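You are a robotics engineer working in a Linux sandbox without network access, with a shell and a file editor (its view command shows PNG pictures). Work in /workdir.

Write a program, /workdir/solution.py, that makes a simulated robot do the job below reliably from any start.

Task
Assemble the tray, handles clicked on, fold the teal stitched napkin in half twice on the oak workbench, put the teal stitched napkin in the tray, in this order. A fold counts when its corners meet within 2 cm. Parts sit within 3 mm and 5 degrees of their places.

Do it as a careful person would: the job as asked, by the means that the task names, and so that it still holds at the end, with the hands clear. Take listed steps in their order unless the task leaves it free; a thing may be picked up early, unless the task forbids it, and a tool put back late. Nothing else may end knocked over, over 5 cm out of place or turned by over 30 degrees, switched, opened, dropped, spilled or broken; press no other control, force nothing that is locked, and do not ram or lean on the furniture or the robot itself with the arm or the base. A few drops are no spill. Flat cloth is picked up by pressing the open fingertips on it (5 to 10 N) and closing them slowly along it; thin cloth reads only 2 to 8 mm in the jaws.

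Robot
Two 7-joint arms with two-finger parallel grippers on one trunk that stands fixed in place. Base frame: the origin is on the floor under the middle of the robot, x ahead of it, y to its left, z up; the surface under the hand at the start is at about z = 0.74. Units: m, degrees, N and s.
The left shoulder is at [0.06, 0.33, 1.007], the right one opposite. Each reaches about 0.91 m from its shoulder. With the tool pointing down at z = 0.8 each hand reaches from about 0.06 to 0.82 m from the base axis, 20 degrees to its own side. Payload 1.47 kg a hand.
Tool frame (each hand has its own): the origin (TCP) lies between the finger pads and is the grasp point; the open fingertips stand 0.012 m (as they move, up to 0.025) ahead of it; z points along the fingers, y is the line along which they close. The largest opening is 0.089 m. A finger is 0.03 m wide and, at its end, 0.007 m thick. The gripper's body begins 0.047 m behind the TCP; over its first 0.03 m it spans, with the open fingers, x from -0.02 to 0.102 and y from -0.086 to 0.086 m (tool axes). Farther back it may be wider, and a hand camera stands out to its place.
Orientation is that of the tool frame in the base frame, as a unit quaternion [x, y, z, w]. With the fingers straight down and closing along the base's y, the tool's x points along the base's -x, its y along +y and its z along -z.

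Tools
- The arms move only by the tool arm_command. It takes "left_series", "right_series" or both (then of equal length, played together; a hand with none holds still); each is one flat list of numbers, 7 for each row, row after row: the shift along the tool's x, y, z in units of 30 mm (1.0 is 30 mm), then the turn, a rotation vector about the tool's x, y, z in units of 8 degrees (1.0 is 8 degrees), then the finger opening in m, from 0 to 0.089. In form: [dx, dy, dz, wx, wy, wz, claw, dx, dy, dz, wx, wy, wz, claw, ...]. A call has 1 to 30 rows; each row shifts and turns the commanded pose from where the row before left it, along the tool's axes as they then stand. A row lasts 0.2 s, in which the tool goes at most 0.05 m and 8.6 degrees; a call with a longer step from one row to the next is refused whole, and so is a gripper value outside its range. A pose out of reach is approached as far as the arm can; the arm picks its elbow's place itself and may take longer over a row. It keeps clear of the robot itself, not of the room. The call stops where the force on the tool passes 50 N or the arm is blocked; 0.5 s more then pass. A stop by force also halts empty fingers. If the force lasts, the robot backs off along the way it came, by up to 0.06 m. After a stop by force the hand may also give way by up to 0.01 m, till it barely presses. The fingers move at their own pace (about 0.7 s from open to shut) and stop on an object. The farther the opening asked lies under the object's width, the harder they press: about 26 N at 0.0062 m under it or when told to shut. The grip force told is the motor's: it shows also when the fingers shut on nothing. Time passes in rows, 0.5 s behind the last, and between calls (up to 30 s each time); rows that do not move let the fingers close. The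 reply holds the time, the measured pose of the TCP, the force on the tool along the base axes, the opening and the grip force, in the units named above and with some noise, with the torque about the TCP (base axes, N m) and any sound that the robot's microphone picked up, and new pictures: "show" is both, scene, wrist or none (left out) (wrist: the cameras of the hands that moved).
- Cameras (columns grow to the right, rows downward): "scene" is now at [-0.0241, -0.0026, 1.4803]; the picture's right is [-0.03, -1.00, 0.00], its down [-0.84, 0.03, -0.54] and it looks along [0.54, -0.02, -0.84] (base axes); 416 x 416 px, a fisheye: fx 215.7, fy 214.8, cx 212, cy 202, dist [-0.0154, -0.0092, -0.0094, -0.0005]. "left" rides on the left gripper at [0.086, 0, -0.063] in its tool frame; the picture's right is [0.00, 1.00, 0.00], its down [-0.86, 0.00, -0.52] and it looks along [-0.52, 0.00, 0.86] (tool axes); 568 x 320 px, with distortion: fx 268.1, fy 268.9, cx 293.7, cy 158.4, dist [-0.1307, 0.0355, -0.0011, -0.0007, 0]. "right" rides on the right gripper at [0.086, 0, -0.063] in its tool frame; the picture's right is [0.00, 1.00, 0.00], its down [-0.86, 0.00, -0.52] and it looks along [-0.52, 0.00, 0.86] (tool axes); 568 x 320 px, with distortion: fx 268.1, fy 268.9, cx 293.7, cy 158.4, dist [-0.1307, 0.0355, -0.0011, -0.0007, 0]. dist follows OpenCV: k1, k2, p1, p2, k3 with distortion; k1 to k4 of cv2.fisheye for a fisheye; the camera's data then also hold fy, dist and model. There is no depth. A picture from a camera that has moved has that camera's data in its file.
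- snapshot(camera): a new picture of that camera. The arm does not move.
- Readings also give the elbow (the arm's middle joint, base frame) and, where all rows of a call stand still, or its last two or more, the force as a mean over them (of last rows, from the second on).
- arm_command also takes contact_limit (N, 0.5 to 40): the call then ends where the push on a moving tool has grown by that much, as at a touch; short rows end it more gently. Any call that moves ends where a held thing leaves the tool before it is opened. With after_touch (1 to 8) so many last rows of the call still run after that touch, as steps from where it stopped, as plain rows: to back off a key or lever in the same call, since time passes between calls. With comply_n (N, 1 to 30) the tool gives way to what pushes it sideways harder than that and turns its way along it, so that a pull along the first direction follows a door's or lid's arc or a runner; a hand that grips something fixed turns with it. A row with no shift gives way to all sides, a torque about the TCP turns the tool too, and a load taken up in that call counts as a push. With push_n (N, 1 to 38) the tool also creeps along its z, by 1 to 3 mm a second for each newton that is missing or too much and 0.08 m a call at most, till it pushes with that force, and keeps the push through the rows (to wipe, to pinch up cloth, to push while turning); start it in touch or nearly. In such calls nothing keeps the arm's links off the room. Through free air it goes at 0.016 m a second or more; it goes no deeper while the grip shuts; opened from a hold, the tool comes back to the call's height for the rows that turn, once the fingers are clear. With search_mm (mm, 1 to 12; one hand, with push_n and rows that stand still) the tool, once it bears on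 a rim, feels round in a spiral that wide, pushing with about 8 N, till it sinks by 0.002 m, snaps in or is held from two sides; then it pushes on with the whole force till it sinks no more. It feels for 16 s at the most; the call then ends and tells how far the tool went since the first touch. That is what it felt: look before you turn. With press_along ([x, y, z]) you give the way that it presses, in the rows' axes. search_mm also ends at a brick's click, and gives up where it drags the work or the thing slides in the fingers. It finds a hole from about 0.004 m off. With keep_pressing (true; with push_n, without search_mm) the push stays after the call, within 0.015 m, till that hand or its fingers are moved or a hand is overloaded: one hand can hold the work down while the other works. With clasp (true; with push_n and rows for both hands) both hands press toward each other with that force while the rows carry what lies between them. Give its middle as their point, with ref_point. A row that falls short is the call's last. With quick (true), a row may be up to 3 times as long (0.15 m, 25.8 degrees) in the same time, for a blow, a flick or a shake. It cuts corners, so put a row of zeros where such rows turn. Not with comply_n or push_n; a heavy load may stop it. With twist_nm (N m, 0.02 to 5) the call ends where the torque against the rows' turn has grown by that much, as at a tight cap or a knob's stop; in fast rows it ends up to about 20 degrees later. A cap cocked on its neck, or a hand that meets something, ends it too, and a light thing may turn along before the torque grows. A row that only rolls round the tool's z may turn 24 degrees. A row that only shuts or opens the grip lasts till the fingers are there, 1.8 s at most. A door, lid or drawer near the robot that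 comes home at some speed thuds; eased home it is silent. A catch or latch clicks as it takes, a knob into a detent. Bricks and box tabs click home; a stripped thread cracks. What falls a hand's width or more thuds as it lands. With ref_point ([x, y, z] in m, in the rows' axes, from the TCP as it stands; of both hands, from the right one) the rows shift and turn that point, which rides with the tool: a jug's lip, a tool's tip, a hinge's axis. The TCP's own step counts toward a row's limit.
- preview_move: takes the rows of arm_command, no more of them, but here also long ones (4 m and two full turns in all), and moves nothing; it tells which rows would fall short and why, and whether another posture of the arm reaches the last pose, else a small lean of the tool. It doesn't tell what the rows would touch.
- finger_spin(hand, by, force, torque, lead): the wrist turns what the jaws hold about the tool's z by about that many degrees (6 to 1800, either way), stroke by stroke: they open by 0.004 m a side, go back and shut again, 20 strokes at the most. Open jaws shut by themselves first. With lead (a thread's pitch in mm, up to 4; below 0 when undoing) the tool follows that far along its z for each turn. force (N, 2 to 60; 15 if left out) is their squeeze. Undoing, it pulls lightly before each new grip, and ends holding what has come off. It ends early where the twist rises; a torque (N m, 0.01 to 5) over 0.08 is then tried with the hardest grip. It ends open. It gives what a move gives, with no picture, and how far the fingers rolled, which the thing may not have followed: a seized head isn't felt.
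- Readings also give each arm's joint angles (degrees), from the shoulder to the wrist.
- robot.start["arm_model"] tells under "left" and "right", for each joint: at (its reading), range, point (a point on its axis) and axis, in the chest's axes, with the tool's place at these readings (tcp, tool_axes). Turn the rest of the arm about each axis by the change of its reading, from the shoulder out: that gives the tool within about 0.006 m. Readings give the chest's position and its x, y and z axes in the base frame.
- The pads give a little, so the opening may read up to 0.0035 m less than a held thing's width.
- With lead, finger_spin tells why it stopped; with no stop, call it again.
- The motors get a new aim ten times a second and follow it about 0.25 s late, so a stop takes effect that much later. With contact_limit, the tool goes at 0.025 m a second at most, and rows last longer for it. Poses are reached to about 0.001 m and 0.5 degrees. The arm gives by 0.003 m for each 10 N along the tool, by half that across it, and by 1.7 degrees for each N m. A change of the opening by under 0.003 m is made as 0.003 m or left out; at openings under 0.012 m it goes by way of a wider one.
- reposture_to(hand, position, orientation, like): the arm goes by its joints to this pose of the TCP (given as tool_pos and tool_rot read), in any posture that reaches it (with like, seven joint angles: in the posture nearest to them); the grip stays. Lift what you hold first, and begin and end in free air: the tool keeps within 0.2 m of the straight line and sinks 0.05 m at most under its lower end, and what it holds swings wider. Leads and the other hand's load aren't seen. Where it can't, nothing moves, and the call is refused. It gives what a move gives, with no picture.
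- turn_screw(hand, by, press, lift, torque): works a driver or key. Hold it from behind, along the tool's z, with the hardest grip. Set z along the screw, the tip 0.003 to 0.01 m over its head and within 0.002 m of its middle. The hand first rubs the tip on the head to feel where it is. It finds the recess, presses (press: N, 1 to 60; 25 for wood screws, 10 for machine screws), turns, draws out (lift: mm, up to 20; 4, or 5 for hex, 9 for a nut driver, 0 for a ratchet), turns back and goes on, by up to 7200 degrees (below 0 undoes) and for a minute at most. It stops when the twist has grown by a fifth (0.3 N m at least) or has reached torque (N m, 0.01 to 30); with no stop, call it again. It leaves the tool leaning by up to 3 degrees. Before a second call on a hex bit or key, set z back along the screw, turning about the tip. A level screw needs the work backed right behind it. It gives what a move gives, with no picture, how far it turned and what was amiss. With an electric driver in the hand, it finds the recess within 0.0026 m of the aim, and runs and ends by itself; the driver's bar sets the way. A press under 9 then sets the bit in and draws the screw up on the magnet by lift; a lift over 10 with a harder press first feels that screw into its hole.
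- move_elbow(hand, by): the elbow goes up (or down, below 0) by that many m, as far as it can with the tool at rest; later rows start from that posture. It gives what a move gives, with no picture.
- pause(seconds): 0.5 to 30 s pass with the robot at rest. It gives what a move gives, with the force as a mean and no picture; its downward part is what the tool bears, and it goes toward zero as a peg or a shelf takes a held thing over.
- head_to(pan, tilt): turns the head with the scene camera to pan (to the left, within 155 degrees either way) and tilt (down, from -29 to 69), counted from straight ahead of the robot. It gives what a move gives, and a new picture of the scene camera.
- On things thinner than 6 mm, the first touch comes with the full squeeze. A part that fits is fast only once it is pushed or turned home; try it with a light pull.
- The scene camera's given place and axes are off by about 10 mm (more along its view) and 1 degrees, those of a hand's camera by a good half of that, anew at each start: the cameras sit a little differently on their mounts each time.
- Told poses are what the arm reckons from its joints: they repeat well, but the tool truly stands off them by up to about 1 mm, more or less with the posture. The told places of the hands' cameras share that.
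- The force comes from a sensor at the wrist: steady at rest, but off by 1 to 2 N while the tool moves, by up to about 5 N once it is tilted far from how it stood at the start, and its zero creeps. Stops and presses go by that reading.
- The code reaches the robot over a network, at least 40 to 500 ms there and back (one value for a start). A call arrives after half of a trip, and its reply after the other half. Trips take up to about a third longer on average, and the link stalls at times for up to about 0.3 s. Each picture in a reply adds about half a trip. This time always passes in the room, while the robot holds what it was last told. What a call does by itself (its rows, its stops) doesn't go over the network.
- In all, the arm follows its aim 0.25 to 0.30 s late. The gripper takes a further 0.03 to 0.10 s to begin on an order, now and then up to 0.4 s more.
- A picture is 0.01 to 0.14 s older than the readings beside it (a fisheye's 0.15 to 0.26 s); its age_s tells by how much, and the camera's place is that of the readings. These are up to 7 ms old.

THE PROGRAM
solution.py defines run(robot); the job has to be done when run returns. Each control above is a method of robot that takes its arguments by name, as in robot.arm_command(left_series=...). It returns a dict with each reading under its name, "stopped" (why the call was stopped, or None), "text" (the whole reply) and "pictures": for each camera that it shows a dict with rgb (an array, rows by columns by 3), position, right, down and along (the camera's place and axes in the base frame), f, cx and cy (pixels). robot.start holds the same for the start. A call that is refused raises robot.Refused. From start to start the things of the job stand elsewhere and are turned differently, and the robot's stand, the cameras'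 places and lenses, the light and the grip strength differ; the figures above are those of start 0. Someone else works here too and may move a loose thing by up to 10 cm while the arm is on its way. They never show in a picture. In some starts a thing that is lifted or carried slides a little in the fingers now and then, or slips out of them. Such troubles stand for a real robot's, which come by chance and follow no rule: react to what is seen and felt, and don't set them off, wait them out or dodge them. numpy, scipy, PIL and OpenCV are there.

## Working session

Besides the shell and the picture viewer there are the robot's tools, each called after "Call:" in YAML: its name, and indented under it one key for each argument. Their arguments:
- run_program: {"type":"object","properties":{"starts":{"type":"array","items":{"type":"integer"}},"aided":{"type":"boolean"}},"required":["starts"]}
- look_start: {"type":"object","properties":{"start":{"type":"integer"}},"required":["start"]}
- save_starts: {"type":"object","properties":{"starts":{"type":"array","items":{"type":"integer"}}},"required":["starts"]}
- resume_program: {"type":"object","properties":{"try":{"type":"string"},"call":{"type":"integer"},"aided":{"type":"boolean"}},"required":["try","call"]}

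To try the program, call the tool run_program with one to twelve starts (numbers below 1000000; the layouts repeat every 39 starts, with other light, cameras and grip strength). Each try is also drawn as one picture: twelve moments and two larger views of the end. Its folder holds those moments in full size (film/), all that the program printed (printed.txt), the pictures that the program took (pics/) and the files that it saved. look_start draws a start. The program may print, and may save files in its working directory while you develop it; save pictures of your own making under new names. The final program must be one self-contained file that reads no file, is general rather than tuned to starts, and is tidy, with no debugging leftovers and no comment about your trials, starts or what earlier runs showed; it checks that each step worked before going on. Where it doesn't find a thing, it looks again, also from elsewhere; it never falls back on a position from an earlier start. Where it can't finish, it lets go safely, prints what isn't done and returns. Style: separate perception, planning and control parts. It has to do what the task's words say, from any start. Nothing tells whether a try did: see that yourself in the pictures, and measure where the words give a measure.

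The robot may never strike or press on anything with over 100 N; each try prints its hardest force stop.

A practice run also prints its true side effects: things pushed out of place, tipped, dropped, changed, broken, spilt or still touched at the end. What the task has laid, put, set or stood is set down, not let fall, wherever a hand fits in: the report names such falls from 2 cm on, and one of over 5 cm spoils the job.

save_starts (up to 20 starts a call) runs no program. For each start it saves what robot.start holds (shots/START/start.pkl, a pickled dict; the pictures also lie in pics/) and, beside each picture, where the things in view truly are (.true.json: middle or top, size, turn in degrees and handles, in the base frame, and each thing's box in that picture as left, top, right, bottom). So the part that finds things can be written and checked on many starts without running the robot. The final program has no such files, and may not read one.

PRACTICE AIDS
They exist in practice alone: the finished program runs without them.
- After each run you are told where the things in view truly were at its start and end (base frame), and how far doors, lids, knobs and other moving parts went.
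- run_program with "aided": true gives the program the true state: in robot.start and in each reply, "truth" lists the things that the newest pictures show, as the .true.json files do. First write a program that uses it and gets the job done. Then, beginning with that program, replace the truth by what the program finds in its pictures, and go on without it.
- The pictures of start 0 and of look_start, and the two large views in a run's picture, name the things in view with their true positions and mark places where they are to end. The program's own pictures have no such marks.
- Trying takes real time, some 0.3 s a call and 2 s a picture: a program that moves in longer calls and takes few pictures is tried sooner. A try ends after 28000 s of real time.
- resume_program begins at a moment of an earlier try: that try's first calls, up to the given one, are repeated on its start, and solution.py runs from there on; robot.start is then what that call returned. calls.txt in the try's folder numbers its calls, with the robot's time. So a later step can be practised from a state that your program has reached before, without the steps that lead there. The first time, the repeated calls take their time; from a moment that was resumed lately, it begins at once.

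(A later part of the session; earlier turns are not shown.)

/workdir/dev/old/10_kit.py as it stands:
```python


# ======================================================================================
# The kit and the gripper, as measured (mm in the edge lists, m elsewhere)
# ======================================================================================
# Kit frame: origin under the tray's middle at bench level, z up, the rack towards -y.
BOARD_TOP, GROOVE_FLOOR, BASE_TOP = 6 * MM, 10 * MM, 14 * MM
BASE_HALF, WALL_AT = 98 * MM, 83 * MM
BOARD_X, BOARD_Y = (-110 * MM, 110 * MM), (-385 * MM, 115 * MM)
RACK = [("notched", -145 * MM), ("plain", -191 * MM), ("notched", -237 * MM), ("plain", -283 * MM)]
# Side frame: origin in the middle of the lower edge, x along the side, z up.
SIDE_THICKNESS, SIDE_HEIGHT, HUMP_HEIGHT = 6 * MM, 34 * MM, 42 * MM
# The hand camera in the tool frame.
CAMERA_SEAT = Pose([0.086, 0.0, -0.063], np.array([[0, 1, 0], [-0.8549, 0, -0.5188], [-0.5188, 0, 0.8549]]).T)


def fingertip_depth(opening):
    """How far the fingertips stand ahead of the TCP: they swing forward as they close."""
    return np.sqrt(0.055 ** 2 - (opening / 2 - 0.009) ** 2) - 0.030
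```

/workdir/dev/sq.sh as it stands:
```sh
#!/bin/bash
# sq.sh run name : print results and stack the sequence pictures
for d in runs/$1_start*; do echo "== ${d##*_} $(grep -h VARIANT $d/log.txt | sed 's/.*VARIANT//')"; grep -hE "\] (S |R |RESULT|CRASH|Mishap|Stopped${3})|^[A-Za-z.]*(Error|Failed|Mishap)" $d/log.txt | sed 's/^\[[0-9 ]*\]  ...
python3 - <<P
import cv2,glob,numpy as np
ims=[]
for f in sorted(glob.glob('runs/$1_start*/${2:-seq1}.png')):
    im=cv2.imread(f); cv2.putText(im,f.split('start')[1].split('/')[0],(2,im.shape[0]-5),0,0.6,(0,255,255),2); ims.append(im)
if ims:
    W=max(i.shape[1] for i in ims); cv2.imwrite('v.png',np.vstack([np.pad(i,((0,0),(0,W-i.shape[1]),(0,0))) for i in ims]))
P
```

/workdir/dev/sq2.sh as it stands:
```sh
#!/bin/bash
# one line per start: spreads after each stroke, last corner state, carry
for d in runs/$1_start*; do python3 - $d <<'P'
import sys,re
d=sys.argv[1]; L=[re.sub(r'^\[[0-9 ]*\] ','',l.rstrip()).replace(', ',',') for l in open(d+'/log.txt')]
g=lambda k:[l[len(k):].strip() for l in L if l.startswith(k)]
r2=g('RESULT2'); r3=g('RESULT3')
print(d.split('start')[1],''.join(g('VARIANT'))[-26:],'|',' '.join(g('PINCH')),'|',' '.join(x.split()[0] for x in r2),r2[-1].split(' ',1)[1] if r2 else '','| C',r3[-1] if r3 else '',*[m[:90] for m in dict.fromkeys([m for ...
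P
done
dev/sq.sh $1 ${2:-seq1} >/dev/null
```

Call:
run_program:
  starts: [0,1,2,3,7,11,12,21,22,24,23,31]
  aided: true

```text
start 0: the program ran to its end; ended at 251 s after 121 calls; force stops 0; side effects: none; picture: runs/056_start0/film.png
truly, at the start (base frame, m): notched tray side middle [0.588, -0.17, 0.767], turned 0.0 degrees; plain tray side middle [0.588, -0.216, 0.763], turned 0.0 degrees; notched tray side middle [0.588, -0.262, 0.767], turned 0.0 degrees; plain tray side middle [0.588, -0.308, 0.763], turned 0.0 degrees; brass handle middle [0.738, -0.337, 0.744], turned -130.0 degrees; brass handle middle [0.463, -0.348, 0.748], turned -152.0 degrees; teal stitched napkin middle [0.542, 0.271, 0.741], its own corners [[0.634, 0.118, 0.741], [0.694, 0.354, 0.742], [0.456, 0.418, 0.741], [0.395, 0.182, 0.743]], 100% lying open; oak workbench top [0.598, -0.34, 0.74], turned -90.0 degrees; tray top [0.588, -0.025, 0.754], turned -90.0 degrees; tray parts board middle [0.588, -0.16, 0.751], turned -90.0 degrees; napkin tray middle [0.588, -0.025, 0.75], turned -90.0 degrees
truly, at the end (base frame, m): notched tray side middle [0.588, -0.17, 0.767], turned 0.0 degrees; plain tray side middle [0.588, -0.216, 0.763], turned 0.0 degrees; notched tray side middle [0.588, -0.262, 0.767], turned 0.0 degrees; plain tray side middle [0.588, -0.308, 0.763], turned 0.0 degrees; brass handle middle [0.463, -0.348, 0.748], turned -152.0 degrees; teal stitched napkin middle [0.592, -0.025, 0.758], its own corners [[0.539, -0.083, 0.756], [0.531, -0.078, 0.76], [0.531, -0.086, 0.758], [0.535, -0.079, 0.757]], 26% lying open; oak workbench top [0.598, -0.34, 0.74], turned -90.0 degrees; tray top [0.588, -0.025, 0.754], turned -90.0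 degrees

start 1: the program ran to its end; ended at 341 s after 132 calls; force stops 0; side effects: none; picture: runs/056_start1/film.png
truly, at the start (base frame, m): notched tray side middle [0.588, -0.17, 0.767], turned 0.0 degrees; plain tray side middle [0.588, -0.216, 0.763], turned 0.0 degrees; notched tray side middle [0.588, -0.262, 0.767], turned 0.0 degrees; plain tray side middle [0.588, -0.308, 0.763], turned 0.0 degrees; brass handle middle [0.636, -0.119, 0.758], turned -125.0 degrees; brass handle middle [0.58, -0.384, 0.75], turned 47.0 degrees; teal stitched napkin middle [0.62, 0.289, 0.741], its own corners [[0.699, 0.128, 0.741], [0.779, 0.359, 0.742], [0.547, 0.443, 0.741], [0.467, 0.212, 0.743]], 100% lying open; oak workbench top [0.598, -0.34, 0.74], turned -90.0 degrees; tray top [0.588, -0.025, 0.754], turned -90.0 degrees; napkin tray middle [0.588, -0.025, 0.75], turned -90.0 degrees
truly, at the end (base frame, m): notched tray side middle [0.588, -0.17, 0.767], turned 0.0 degrees; plain tray side middle [0.588, -0.216, 0.763], turned 0.0 degrees; notched tray side middle [0.588, -0.262, 0.767], turned 0.0 degrees; plain tray side middle [0.588, -0.308, 0.763], turned 0.0 degrees; brass handle middle [0.58, -0.384, 0.75], turned 47.0 degrees; teal stitched napkin middle [0.591, -0.02, 0.76], its own corners [[0.528, -0.068, 0.755], [0.531, -0.079, 0.758], [0.535, -0.08, 0.755], [0.532, -0.064, 0.756]], 25% lying open; oak workbench top [0.598, -0.34, 0.74], turned -90.0 degrees; tray top [0.588, -0.025, 0.754], turned -90.0 degrees

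start 2: the program ran to its end; ended at 296 s after 135 calls; force stops 0; side effects: none; picture: runs/056_start2/film.png
truly, at the start (base frame, m): notched tray side middle [0.638, -0.27, 0.767], turned 0.0 degrees; plain tray side middle [0.638, -0.316, 0.763], turned 0.0 degrees; notched tray side middle [0.638, -0.362, 0.767], turned 0.0 degrees; plain tray side middle [0.638, -0.408, 0.763], turned 0.0 degrees; brass handle middle [0.73, -0.445, 0.75], turned 35.0 degrees; brass handle middle [0.558, -0.462, 0.75], turned 84.0 degrees; teal stitched napkin middle [0.661, 0.178, 0.741], its own corners [[0.826, 0.109, 0.741], [0.735, 0.335, 0.742], [0.505, 0.246, 0.741], [0.596, 0.019, 0.743]], 100% lying open; oak workbench top [0.648, -0.44, 0.74], turned -90.0 degrees; tray top [0.638, -0.125, 0.754], turned -90.0 degrees; napkin tray middle [0.638, -0.125, 0.75], turned -90.0 degrees
truly, at the end (base frame, m): notched tray side middle [0.638, -0.27, 0.767], turned 0.0 degrees; plain tray side middle [0.638, -0.316, 0.763], turned 0.0 degrees; notched tray side middle [0.638, -0.362, 0.767], turned 0.0 degrees; plain tray side middle [0.638, -0.408, 0.763], turned 0.0 degrees; brass handle middle [0.558, -0.462, 0.75], turned 84.0 degrees; teal stitched napkin middle [0.64, -0.12, 0.758], its own corners [[0.584, -0.172, 0.755], [0.576, -0.178, 0.76], [0.581, -0.187, 0.755], [0.585, -0.172, 0.756]], 28% lying open

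start 3: the program ran to its end; ended at 401 s after 133 calls; force stops 0; side effects: none; picture: runs/056_start3/film.png
truly, at the start (base frame, m): notched tray side middle [0.688, -0.22, 0.767], turned 0.0 degrees; plain tray side middle [0.688, -0.266, 0.763], turned 0.0 degrees; notched tray side middle [0.688, -0.312, 0.767], turned 0.0 degrees; plain tray side middle [0.688, -0.358, 0.763], turned 0.0 degrees; brass handle middle [0.72, -0.547, 0.744], turned -5.0 degrees; teal stitched napkin middle [0.707, 0.209, 0.741], its own corners [[0.837, 0.085, 0.741], [0.833, 0.329, 0.742], [0.586, 0.328, 0.741], [0.59, 0.084, 0.743]], 100% lying open; oak workbench top [0.698, -0.39, 0.74], turned -90.0 degrees; tray top [0.688, -0.075, 0.754], turned -90.0 degrees; napkin tray middle [0.688, -0.075, 0.75], turned -90.0 degrees
truly, at the end (base frame, m): notched tray side middle [0.688, -0.22, 0.767], turned 0.0 degrees; teal stitched napkin middle [0.69, -0.065, 0.764], its own corners [[0.644, -0.059, 0.755], [0.638, -0.111, 0.756], [0.629, -0.116, 0.755], [0.632, -0.078, 0.754]], 24% lying open

start 7: the program ran to its end; ended at 298 s after 133 calls; force stops 0; side effects: none; picture: runs/056_start7/film.png
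truly, at the start (base frame, m): notched tray side middle [0.588, -0.22, 0.767], turned 0.0 degrees; plain tray side middle [0.588, -0.266, 0.763], turned 0.0 degrees; notched tray side middle [0.588, -0.312, 0.767], turned 0.0 degrees; plain tray side middle [0.588, -0.358, 0.763], turned 0.0 degrees; brass handle middle [0.609, -0.177, 0.757], turned -108.0 degrees; brass handle middle [0.479, -0.405, 0.75], turned -11.0 degrees; teal stitched napkin middle [0.559, 0.209, 0.741], its own corners [[0.667, 0.066, 0.741], [0.703, 0.308, 0.742], [0.459, 0.346, 0.741], [0.424, 0.104, 0.743]], 100% lying open; oak workbench top [0.598, -0.39, 0.74], turned -90.0 degrees; tray top [0.588, -0.075, 0.754], turned -90.0 degrees; tray parts board middle [0.588, -0.21, 0.751], turned -90.0 degrees; napkin tray middle [0.588, -0.075, 0.75], turned -90.0 degrees
truly, at the end (base frame, m): notched tray side middle [0.588, -0.22, 0.767], turned 0.0 degrees; plain tray side middle [0.588, -0.266, 0.763], turned 0.0 degrees; notched tray side middle [0.588, -0.312, 0.767], turned 0.0 degrees; plain tray side middle [0.588, -0.358, 0.763], turned 0.0 degrees; brass handle middle [0.479, -0.405, 0.75], turned -11.0 degrees; teal stitched napkin middle [0.588, -0.074, 0.759], its own corners [[0.528, -0.127, 0.756], [0.526, -0.126, 0.76], [0.527, -0.133, 0.759], [0.531, -0.127, 0.757]], 26% lying open

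start 11: the program ran to its end; ended at 245 s after 113 calls; force stops 0; side effects: none; picture: runs/056_start11/film.png
truly, at the start (base frame, m): notched tray side middle [0.638, -0.12, 0.767], turned 0.0 degrees; plain tray side middle [0.638, -0.166, 0.763], turned 0.0 degrees; notched tray side middle [0.638, -0.212, 0.767], turned 0.0 degrees; plain tray side middle [0.638, -0.258, 0.763], turned 0.0 degrees; brass handle middle [0.76, -0.385, 0.744], turned 28.0 degrees; brass handle middle [0.546, -0.341, 0.75], turned -95.0 degrees; teal stitched napkin middle [0.658, 0.313, 0.741], its own corners [[0.801, 0.205, 0.741], [0.768, 0.447, 0.742], [0.523, 0.416, 0.741], [0.556, 0.175, 0.743]], 100% lying open; oak workbench top [0.648, -0.29, 0.74], turned -90.0 degrees; tray top [0.638, 0.025, 0.754], turned -90.0 degrees; napkin tray middle [0.638, 0.025, 0.75], turned -90.0 degrees
truly, at the end (base frame, m): notched tray side middle [0.638, -0.12, 0.767], turned 0.0 degrees; plain tray side middle [0.638, -0.166, 0.763], turned 0.0 degrees; notched tray side middle [0.638, -0.212, 0.767], turned 0.0 degrees; plain tray side middle [0.638, -0.258, 0.763], turned 0.0 degrees; brass handle middle [0.546, -0.341, 0.75], turned -95.0 degrees; teal stitched napkin middle [0.641, 0.023, 0.757], its own corners [[0.584, -0.041, 0.755], [0.579, -0.022, 0.761], [0.583, -0.039, 0.758], [0.576, -0.031, 0.758]], 27% lying open

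start 12: the program ran to its end; ended at 327 s after 138 calls; force stops 0; side effects: none; picture: runs/056_start12/film.png
truly, at the start (base frame, m): notched tray side middle [0.688, -0.27, 0.767], turned 0.0 degrees; plain tray side middle [0.688, -0.316, 0.763], turned 0.0 degrees; notched tray side middle [0.688, -0.362, 0.767], turned 0.0 degrees; plain tray side middle [0.688, -0.408, 0.763], turned 0.0 degrees; brass handle middle [0.745, -0.5, 0.75], turned -105.0 degrees; brass handle middle [0.567, -0.49, 0.748], turned 24.0 degrees; teal stitched napkin middle [0.642, 0.208, 0.741], its own corners [[0.715, 0.045, 0.741], [0.803, 0.273, 0.742], [0.574, 0.364, 0.741], [0.486, 0.137, 0.743]], 100% lying open; oak workbench top [0.698, -0.44, 0.74], turned -90.0 degrees; tray top [0.688, -0.125, 0.754], turned -90.0 degrees
truly, at the end (base frame, m): notched tray side middle [0.688, -0.27, 0.767], turned 0.0 degrees; plain tray side middle [0.688, -0.316, 0.763], turned 0.0 degrees; notched tray side middle [0.688, -0.362, 0.767], turned 0.0 degrees; plain tray side middle [0.688, -0.408, 0.763], turned 0.0 degrees; brass handle middle [0.567, -0.49, 0.748], turned 24.0 degrees; teal stitched napkin middle [0.688, -0.122, 0.759], its own corners [[0.633, -0.174, 0.756], [0.626, -0.178, 0.761], [0.628, -0.184, 0.76], [0.632, -0.169, 0.756]], 26% lying open

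start 21: the program ran to its end; ended at 272 s after 119 calls; force stops 0; side effects: none; picture: runs/056_start21/film.png
truly, at the start (base frame, m): notched tray side middle [0.688, -0.17, 0.767], turned 0.0 degrees; plain tray side middle [0.688, -0.216, 0.763], turned 0.0 degrees; notched tray side middle [0.688, -0.262, 0.767], turned 0.0 degrees; plain tray side middle [0.688, -0.308, 0.763], turned 0.0 degrees; brass handle middle [0.732, -0.42, 0.749], turned -106.0 degrees; brass handle middle [0.591, -0.423, 0.748], turned 76.0 degrees; teal stitched napkin middle [0.736, 0.253, 0.741], its own corners [[0.879, 0.145, 0.741], [0.846, 0.387, 0.742], [0.601, 0.356, 0.741], [0.634, 0.114, 0.743]], 100% lying open; oak workbench top [0.698, -0.34, 0.74], turned -90.0 degrees; tray top [0.688, -0.025, 0.754], turned -90.0 degrees; napkin tray middle [0.688, -0.025, 0.75], turned -90.0 degrees
truly, at the end (base frame, m): notched tray side middle [0.688, -0.17, 0.767], turned 0.0 degrees; brass handle middle [0.591, -0.423, 0.748], turned 76.0 degrees; teal stitched napkin middle [0.689, -0.025, 0.758], its own corners [[0.625, -0.082, 0.755], [0.635, -0.083, 0.762], [0.631, -0.086, 0.759], [0.628, -0.08, 0.758]], 26% lying open

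start 22: the program ran to its end; ended at 255 s after 115 calls; force stops 0; side effects: none; picture: runs/056_start22/film.png
truly, at the start (base frame, m): notched tray side middle [0.588, -0.32, 0.767], turned 0.0 degrees; plain tray side middle [0.588, -0.366, 0.763], turned 0.0 degrees; notched tray side middle [0.588, -0.412, 0.767], turned 0.0 degrees; plain tray side middle [0.588, -0.458, 0.763], turned 0.0 degrees; brass handle middle [0.666, -0.487, 0.75], turned -1.0 degrees; brass handle middle [0.491, -0.508, 0.75], turned -82.0 degrees; teal stitched napkin middle [0.551, 0.112, 0.741], its own corners [[0.685, -0.008, 0.741], [0.673, 0.236, 0.742], [0.426, 0.227, 0.741], [0.438, -0.017, 0.743]], 100% lying open; oak workbench top [0.598, -0.49, 0.74], turned -90.0 degrees; tray top [0.588, -0.175, 0.754], turned -90.0 degrees; napkin tray middle [0.588, -0.175, 0.75], turned -90.0 degrees; tray parts board middle [0.588, -0.31, 0.751], turned -90.0 degrees
truly, at the end (base frame, m): notched tray side middle [0.588, -0.32, 0.767], turned 0.0 degrees; plain tray side middle [0.588, -0.366, 0.763], turned 0.0 degrees; notched tray side middle [0.588, -0.412, 0.767], turned 0.0 degrees; plain tray side middle [0.588, -0.458, 0.763], turned 0.0 degrees; brass handle middle [0.491, -0.508, 0.75], turned -82.0 degrees; teal stitched napkin middle [0.591, -0.178, 0.759], its own corners [[0.536, -0.237, 0.755], [0.532, -0.231, 0.764], [0.532, -0.241, 0.757], [0.529, -0.23, 0.757]], 28% lying open; tray top [0.588, -0.175, 0.754], turned -90.0 degrees

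start 24: the program ran to its end; ended at 270 s after 94 calls; force stops 0; side effects: none; picture: runs/056_start24/film.png
truly, at the start (base frame, m): notched tray side middle [0.688, -0.12, 0.767], turned 0.0 degrees; plain tray side middle [0.688, -0.166, 0.763], turned 0.0 degrees; notched tray side middle [0.688, -0.212, 0.767], turned 0.0 degrees; plain tray side middle [0.688, -0.258, 0.763], turned 0.0 degrees; brass handle middle [0.737, -0.443, 0.744], turned -126.0 degrees; brass handle middle [0.594, -0.145, 0.75], turned -5.0 degrees; teal stitched napkin middle [0.624, 0.328, 0.741], its own corners [[0.778, 0.239, 0.741], [0.718, 0.475, 0.742], [0.478, 0.415, 0.741], [0.539, 0.179, 0.743]], 100% lying open; oak workbench top [0.698, -0.29, 0.74], turned -90.0 degrees; tray top [0.688, 0.025, 0.754], turned -90.0 degrees; napkin tray middle [0.688, 0.025, 0.75], turned -90.0 degrees
truly, at the end (base frame, m): brass handle middle [0.594, -0.145, 0.75], turned -5.0 degrees; teal stitched napkin middle [0.433, 0.281, 0.745], its own corners [[0.372, 0.2, 0.741], [0.354, 0.322, 0.745], [0.394, 0.252, 0.766], [0.373, 0.204, 0.744]], 33% lying open

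start 23: the program ran to its end; ended at 257 s after 118 calls; force stops 0; side effects: none; picture: runs/056_start23/film.png
truly, at the start (base frame, m): notched tray side middle [0.688, -0.32, 0.767], turned 0.0 degrees; plain tray side middle [0.688, -0.366, 0.763], turned 0.0 degrees; notched tray side middle [0.688, -0.412, 0.767], turned 0.0 degrees; plain tray side middle [0.688, -0.458, 0.763], turned 0.0 degrees; brass handle middle [0.713, -0.552, 0.75], turned 174.0 degrees; brass handle middle [0.61, -0.568, 0.748], turned -14.0 degrees; teal stitched napkin middle [0.71, 0.138, 0.741], its own corners [[0.853, 0.031, 0.741], [0.821, 0.273, 0.742], [0.576, 0.242, 0.741], [0.608, 0.001, 0.743]], 100% lying open; oak workbench top [0.698, -0.49, 0.74], turned -90.0 degrees; tray top [0.688, -0.175, 0.754], turned -90.0 degrees; tray parts board middle [0.688, -0.31, 0.751], turned -90.0 degrees
truly, at the end (base frame, m): teal stitched napkin middle [0.692, -0.179, 0.758], its own corners [[0.632, -0.238, 0.755], [0.635, -0.231, 0.763], [0.635, -0.241, 0.757], [0.627, -0.232, 0.758]], 27% lying open

start 31: the program ran to its end; ended at 248 s after 119 calls; force stops 0; side effects: none; picture: runs/056_start31/film.png
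truly, at the start (base frame, m): notched tray side middle [0.638, -0.22, 0.767], turned 0.0 degrees; plain tray side middle [0.638, -0.266, 0.763], turned 0.0 degrees; notched tray side middle [0.638, -0.312, 0.767], turned 0.0 degrees; plain tray side middle [0.638, -0.358, 0.763], turned 0.0 degrees; brass handle middle [0.674, -0.178, 0.756], turned -19.0 degrees; brass handle middle [0.605, -0.447, 0.75], turned 98.0 degrees; teal stitched napkin middle [0.663, 0.198, 0.741], its own corners [[0.808, 0.093, 0.741], [0.771, 0.334, 0.742], [0.526, 0.299, 0.741], [0.564, 0.058, 0.743]], 100% lying open; oak workbench top [0.648, -0.39, 0.74], turned -90.0 degrees; tray top [0.638, -0.075, 0.754], turned -90.0 degrees
truly, at the end (base frame, m): notched tray side middle [0.638, -0.22, 0.767], turned 0.0 degrees; plain tray side middle [0.638, -0.266, 0.763], turned 0.0 degrees; notched tray side middle [0.638, -0.312, 0.767], turned 0.0 degrees; plain tray side middle [0.638, -0.358, 0.763], turned 0.0 degrees; teal stitched napkin middle [0.64, -0.077, 0.758], its own corners [[0.586, -0.14, 0.755], [0.579, -0.128, 0.762], [0.582, -0.138, 0.759], [0.58, -0.129, 0.758]], 27% lying open
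```

```bash
cd /workdir && sed -i 's/\[:44\]/[-26:]/' dev/sq2.sh; dev/sq2.sh 056
```

```text
0 (0.0053,0.01),REOPEN=0.018 | w7.2 w6.4 w2.9 2.9/0.03/73 | 7 6 7 [[-2,-1,3],[-3,-6,1],[2,-1,-1],[-2,1,0]] z14 | C 10 [[-6,3,4],[-6,-5,2],[2,-2,0],[-2,2,1]] z31 at [4,-2] w 7.5
1 (0.0053,0.01),REOPEN=0.052 | w6.4 w6.4 w6.1 w6.7 6.7/0.64/1 w6.1 w2.9 2.9/0.00/61 | 12 12 16 [[1,-8,2],[7,-13,-1],[-1,-2,-1],[1,2,0]] z13 | C 16 [[1,-13,2],[5,-14,-1],[-2,-2,-1],[2,2,0]] z33 at [2,4] w 8.1
11 DOUBLE=0.052,FLAP=0.034 | w3.2 2.9/0.02/57 | 18 18 14 [[0,8,3],[3,-6,1],[4,-4,-1],[-4,4,1]] z17 | C 21 [[-1,14,5],[3,-3,2],[4,-5,-1],[-4,5,2]] z34 at [3,-2] w 7.6
12 PROPPED=(0.0053,0.01) | w6.7 w6.1 w6.4 w6.4 6.4/0.51/6 w6.4 w6.4 w2.9 2.6/0.00/42 | 9 10 11 [[-7,-2,3],[-4,-10,0],[1,-2,0],[-1,2,0]] z12 | C 16 [[-7,-7,5],[-5,-13,4],[0,-3,0],[-1,2,0]] z31 at [1,4] w 3.8
2 PROPPED=(0.0053,0.01) | w6.7 w6.1 w6.1 w6.3 6.1/0.52/9 w7.1 w6.7 w6.3 w2.3 2.3/0.00/61 | 34 11 15 [[-7,-5,5],[-2,-14,0],[0,-1,0],[0,1,0]] z15 | C 16 [[-9,-6,4],[-4,-15,-1],[-1,0,-1],[0,0,0]] z31 at [2,5] w 7.6
21 (0.0053,0.01),REOPEN=0.018 | w6.9 w6.0 w4.1 3.2/0.00/56 | 13 11 12 [[9,-4,4],[4,-5,1],[-1,-1,-1],[1,1,1]] z17 | C 12 [[8,-2,6],[4,-5,3],[-2,-1,-1],[1,1,2]] z33 at [0,0] w 8.0
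22 DOUBLE=0.052,FLAP=0.034 | w4.0 2.3/0.00/53 | 13 11 10 [[0,1,3],[-1,-7,0],[4,-3,-1],[-3,3,1]] z14 | C 12 [[0,2,8],[0,-8,1],[4,-4,-1],[-3,3,1]] z31 at [3,-2] w 7.1
23 (0.0053,0.01),REOPEN=0.018 | w6.8 w6.8 w6.5 w6.5 5.9/0.00/33 | 20 14 13 [[4,1,4],[7,-8,1],[1,-2,-1],[-1,1,2]] z18 | C 12 [[6,4,7],[6,-6,1],[3,-3,-1],[-2,3,2]] z34 at [3,-3] w 8.5
24 (0.0053,0.01),REOPEN=0.052 | w6.8 w6.5 w6.8 w6.5 6.5/0.50/8 w6.8 w6.8 w6.8 w6.8 6.5/0.25/38 |   | C  Traceback (most recent call last):
3 (0.0053,0.01),REOPEN=0.052 | w6.7 w6.5 w6.5 w6.5 6.5/0.61/1 w6.5 w6.5 w6.5 w6.5 6.5/0.00/43 | 26 24 31 [[16,-18,2],[2,-21,-1],[5,-5,-1],[-5,5,0]] z34 | C 59 [[0,-42,2],[-9,-48,1],[6,10,1],[-6,-9,0]] z46 at [2,9] w 6.7
31 DOUBLE=0.052,FLAP=0.034 | w4.8 2.3/0.00/52 | 14 13 12 [[-4,5,4],[0,-7,0],[3,-4,-1],[-3,4,1]] z14 | C 16 [[-4,7,6],[-1,-4,3],[3,-6,-1],[-3,6,2]] z31 at [3,-3] w 8.1
7 PROPPED=(0.0053,0.01) | w6.4 w6.4 w6.4 w6.4 6.0/0.52/11 w6.0 w2.4 2.4/0.00/57 | 17 16 8 [[-2,3,5],[-4,-4,1],[-1,-1,-1],[1,1,0]] z15 | C 7 [[-4,1,4],[-3,-6,3],[-2,0,0],[1,0,1]] z35 at [2,0] w 4.1
```

```bash
cd /workdir && wc -l src/*.py dev/*.py dev/*.sh | tail -80 && cat src/00_head.py src/10_kit.py src/90_run.py
```

```text
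   342 src/30_find.py
    76 src/35_cloth.py
   258 src/40_plan.py
    60 src/45_cloth_plan.py
   217 src/50_control.py
   425 src/60_tray.py
   255 src/70_napkin.py
    13 src/90_run.py
    82 dev/devtools.py
    74 dev/dv.py
    21 dev/kin0.py
    49 dev/lib0.py
    66 dev/meas.py
    12 dev/mont.py
    10 dev/pk.py
  2130 dev/sol.py
    23 dev/summ.py
    20 dev/summ2.py
    10 dev/t_a.py
     6 dev/t_b.py
    13 dev/t_c.py
    14 dev/t_calib.py
    19 dev/t_col.py
    10 dev/t_col2.py
    16 dev/t_h.py
     7 dev/t_hang.py
     6 dev/t_kit.py
     7 dev/t_m.py
     9 dev/t_n0.py
     9 dev/t_n1.py
     5 dev/t_o1.py
    17 dev/t_plan.py
    17 dev/t_side.py
    20 dev/t_slide.py
    26 dev/x_calib.py
    28 dev/x_h1.py
    33 dev/x_h2.py
    17 dev/x_n1.py
    31 dev/x_n10.py
    24 dev/x_n11.py
    22 dev/x_n12.py
    34 dev/x_n2.py
    25 dev/x_n3.py
    40 dev/x_n4.py
    39 dev/x_n5.py
    49 dev/x_n6.py
    64 dev/x_n7.py
    14 dev/x_n8.py
    14 dev/x_n9.py
    23 dev/x_p.py
    15 dev/x_p1.py
    16 dev/x_p2.py
    19 dev/x_p3.py
    29 dev/x_p4.py
     7 dev/x_push.py
    39 dev/x_q1.py
    57 dev/x_r.py
    26 dev/x_s1.py
    21 dev/x_s2.py
     8 dev/x_s3.py
    23 dev/x_s4.py
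    53 dev/x_side1.py
   166 dev/xl.py
    43 dev/xm.py
    68 dev/xn.py
    37 dev/xq.py
     3 dev/xs.py
    19 dev/xt.py
     3 dev/brief.sh
     7 dev/build.sh
     2 dev/cl.sh
     3 dev/ev.sh
     3 dev/last.sh
     6 dev/lastpic.sh
     3 dev/lg.sh
     3 dev/logs.sh
     6 dev/multi.sh
    11 dev/sq.sh
    11 dev/sq2.sh
  5992 total
"""Assemble the napkin tray, click its handles on, fold the napkin twice and lay it in the tray.

Lengths are in metres and angles in degrees; the outlines of parts are listed in millimetres.
"""
import functools
import itertools

import cv2
import numpy as np
from scipy.ndimage import map_coordinates
from scipy.optimize import least_squares
from scipy.spatial.transform import Rotation

MM = 0.001
X, Y, Z = np.eye(3)
RANDOM = np.random.default_rng(0)


class Failed(Exception):
    """The job cannot go on."""


class Mishap(Exception):
    """One attempt at a step went wrong; the step may be tried again."""


# ======================================================================================
# Geometry
# ======================================================================================
def length(v):
    return np.linalg.norm(v, axis=-1)


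def unit(v):
    return np.asarray(v, float) / np.maximum(length(v), 1e-12)[..., None]


def rotation(vector):
    return cv2.Rodrigues(np.asarray(vector, float))[0]


def rotation_vector(matrix):
    return Rotation.from_matrix(matrix).as_rotvec()


def turn(axis, degrees):
    return rotation(unit(axis) * np.radians(degrees))


def wrap(degrees):
    return (degrees + 180.0) % 360.0 - 180.0


def heading(v):
    return np.degrees(np.arctan2(v[1], v[0]))


def direction(degrees):
    return np.array([np.cos(np.radians(degrees)), np.sin(np.radians(degrees)), 0.0])


def angle_between(a, b):
    return np.degrees(np.arccos(np.clip(unit(a) @ unit(b), -1.0, 1.0)))


def at_level(point, z):
    return np.array([point[0], point[1], z])


class Pose:
    """A rigid frame: position p and axes R (columns)."""

    def __init__(self, p=(0, 0, 0), R=np.eye(3)):
        self.p, self.R = np.array(p, float), np.array(R, float)

    def __matmul__(self, other):
        return Pose(self.p + self.R @ other.p, self.R @ other.R)

    def __call__(self, points):
        return np.asarray(points, float) @ self.R.T + self.p

    def inv(self):
        return Pose(-self.R.T @ self.p, self.R.T)

    def shifted(self, shift):
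        return Pose(self.p + shift, self.R)

    def raised(self, height):
        return self.shifted(Z * height)

    def turned(self, axis, degrees, about=None):
        about = self.p if about is None else about
        R = turn(axis, degrees)
        return Pose(about + R @ (self.p - about), R @ self.R)

    def nudged(self, six):
        """This pose after a small shift and turn given in its own axes."""
        return self @ Pose(six[:3], rotation(six[3:6]))

    def reversed(self):
        """This pose turned half round about its own z."""
        return Pose(self.p, self.R * [-1, -1, 1])

    def upright(self):
        return Pose(self.p, turn(Z, self.yaw))

    @property
    def yaw(self):
        return heading(self.R[:, 0])

    @property
    def tilt(self):
        return angle_between(self.R[:, 2], Z)


def tool_axes(facing, pitch=0.0):
    """Fingers down, the camera's side towards `facing`; pitch swings the fingertips that way."""
    return turn(Z, facing) @ np.diag([1.0, -1.0, -1.0]) @ turn(Y, pitch)


class Box:
    """A solid block between two corners (mm) of a frame."""

    def __init__(self, frame, corner, opposite):
        corner, opposite = np.array(corner) * MM, np.array(opposite) * MM
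        self.pose, self.half = frame @ Pose((corner + opposite) / 2), np.abs(opposite - corner) / 2
        self.to_own, extent = self.pose.inv(), np.abs(self.pose.R) @ self.half
        self.low, self.high = self.pose.p - extent, self.pose.p + extent

    def distance(self, points):
        """How far the points are outside the block; below zero inside it."""
        excess = np.abs(self.to_own(points)) - self.half
        return length(np.maximum(excess, 0.0)) + np.minimum(excess.max(-1), 0.0)

    def hides(self, eye, points):
        start = self.to_own(eye)
        step = self.to_own(points) - start
        step[np.abs(step) < 1e-9] = 1e-9
        near, far = (-self.half - start) / step, (self.half - start) / step
        enter, leave = np.minimum(near, far).max(-1), np.maximum(near, far).min(-1)
        return (enter < leave) & (enter > 0) & ((1 - enter) * length(step) > 2 * MM)

    def skin(self, spacing):
        ticks = [np.linspace(-h, h, int(np.ceil(2 * h / spacing)) + 1) for h in self.half]
        grid = np.stack(np.meshgrid(*ticks), -1).reshape(-1, 3)
        return self.pose(grid[(np.abs(grid) > self.half - 1e-9).any(1)])


def hidden_by(boxes, eye, points):
    hidden = np.zeros(np.shape(points)[:-1], bool)
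    for box in boxes:
        hidden |= box.hides(eye, points)
    return hidden


def keeps_clear(points, boxes, margin):
    """Whether all the points are at least the margin away from all the boxes."""
    low, high = points.min(0) - margin, points.max(0) + margin
    return not any((box.low < high).all() and (box.high > low).all() and box.distance(points).min() < margin
                   for box in boxes)


# ======================================================================================
# Models of the gripper and of the tray kit
# ======================================================================================
BENCH_LEVEL = 0.74
WIDE_OPEN = 0.089
CAMERA_SEAT = Pose([0.086, 0.0, -0.063], np.array([[0, 1, 0], [-0.8549, 0, -0.5188], [-0.5188, 0, 0.8549]]).T)


def fingertip_depth(opening):
    """How far the fingertips stand ahead of the TCP: they swing forward as they close."""
    return np.sqrt(0.055 ** 2 - (opening / 2 - 0.009) ** 2) - 0.030


def finger_boxes(tool, opening):
    tip, inner = fingertip_depth(opening) / MM, opening / 2 / MM
    steps = [(15, 7, tip, tip - 17), (15, 11.5, tip - 17, tip - 40), (17, 25, tip - 40, tip - 57), (19, 38, tip - 57, -47)]
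    return [Box(tool, (-half, side * inner, front), (half, side * (inner + thickness), back))
            for half, thickness, front, back in steps for side in (-1, 1)]


def body_boxes(tool):
    return [Box(tool, (-20, -86, -47), (20, 86, -77)), Box(tool, (20, -50, -47), (106, 50, -90)),
            Box(tool, (-48, -60, -77), (55, 60, -270))]


@functools.lru_cache(maxsize=64)
def gripper_outline(opening):
    """Points on the gripper's surface, in the tool frame."""
    return np.concatenate([box.skin(5 * MM) for box in finger_boxes(Pose(), opening)]
                          + [box.skin(20 * MM) for box in body_boxes(Pose())])


class Part:
    """A side or a handle. Its frame: the middle of its lower edge, x along it, z up."""

    SHAPES = {
        "plain side": [((-98, -3, 0), (98, 3, 34))],
        "notched side": [((-98, -3, 0), (98, 3, 34)), ((22.5, -3, 34), (46, 3, 42)), ((-46, -3, 34), (-22.5, 3, 42))],
        "handle": [((-22, -5, 0), (22, 5, 14)), ((14.5, -2.5, 14), (19.5, 2.5, 33)),
                   ((-19.5, -2.5, 14), (-14.5, 2.5, 33)), ((-17, -2.5, 30.5), (17, 2.5, 35.5))]}

    def __init__(self, kind, pose, place=None):
        self.kind, self.pose, self.place = kind, pose, place
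        self.fitted = self.held = False
        self.outline = np.concatenate([box.skin(6 * MM) for box in self.boxes(Pose())])
        self.thickness = 10 * MM if kind == "handle" else 6 * MM
        self.centre = Z * 17 * MM

    def boxes(self, pose=None):
        return [Box(pose or self.pose, *corners) for corners in self.SHAPES[self.kind]]

    @property
    def middle(self):
        return self.pose(self.centre)


class Kit:
    """The parts board with all that is on it. Its frame: under the tray's middle, the rack towards -y."""

    BOARD, BASE = ((-110, -385, 0), (110, 115, 6)), ((-106, -106, 6), (106, 106, 14))
    RACK, LEVELS = (-145, -191, -237, -283), (0, 6, 10, 14)
    FLOOR, WALL_AT, WALL_TOP = 14 * MM, 83 * MM, 44 * MM
    SEATS = (Pose([0, 0.083, 0.034]), Pose([0, -0.083, 0.034]))

    def __init__(self, pose):
        self.pose, self.handles = pose, []
        orders = [("plain side", self.RACK[1], 90), ("plain side", self.RACK[3], -90),
                  ("notched side", self.RACK[0], 180), ("notched side", self.RACK[2], 0)]
        self.sides = [Part(kind, pose @ Pose([0, y * MM, 6 * MM]),
                           Pose(R=turn(Z, yaw)) @ Pose([0, -self.WALL_AT, 10 * MM])) for kind, y, yaw in orders]

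    @property
    def level(self):
        return self.pose.p[2]

    @property
    def parts(self):
        return self.sides + self.handles

    def move_to(self, pose):
        """Take a new estimate of the frame; what rests on the board goes with it."""
        board, change, self.pose = Box(self.pose, *self.BOARD), pose @ self.pose.inv(), pose
        for part in self.parts:
            if not part.held and board.distance(at_level(part.middle, self.level)) < 5 * MM:
                part.pose = change @ part.pose

    def floors(self):
        bench = Box(Pose([0, 0, self.level]), (-2000, -2000, -200), (2000, 2000, 0))
        return [bench, Box(self.pose, *self.BOARD), Box(self.pose, *self.BASE)]

    def settled(self, part, pose):
        """The pose, lifted out of the floor under it if it sinks in a little."""
        points = self.pose.inv()(pose(part.outline)) / MM
        x, y = np.abs(points[:, 0]), points[:, 1]
        floor = np.select([np.maximum(x, np.abs(y)) < 96, (x < 108) & (y > -383) & (y < 113)], [14, 6], 0)
        return pose.raised(np.clip((floor - points[:, 2]).max(), 0.0, 2.5) * MM)

    def uprights(self, without=None):
        blocks = [((47 * a, y + 3.6 * b, 6), (63 * a, y + 8.8 * b, 18))
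                  for y in self.RACK for a in (-1, 1) for b in (-1, 1)]
        pegs = [((32 * a, -338, 6), (64 * a, -332, 22)) for a in (-1, 1)]
        return ([Box(self.pose, *corners) for corners in blocks + pegs]
                + [box for part in self.parts if part is not without for box in part.boxes()])

    def solids(self, without=None):
        return self.floors() + self.uprights(without)


def run(robot):
    place = Workplace(robot)
    tray = TrayBuilder(place, Scout(place))
    steps = [("looking over the bench", tray.survey), ("fitting the tray's sides", tray.fit_sides),
             ("clicking the handles on", tray.fit_handles)]
    for done, (_, step) in enumerate(steps):
        try:
            step()
        except (Failed, Mishap) as reason:
            print(f"Stopped: {reason}. Not done: {', '.join(name for name, _ in steps[done:])}.")
            return
```

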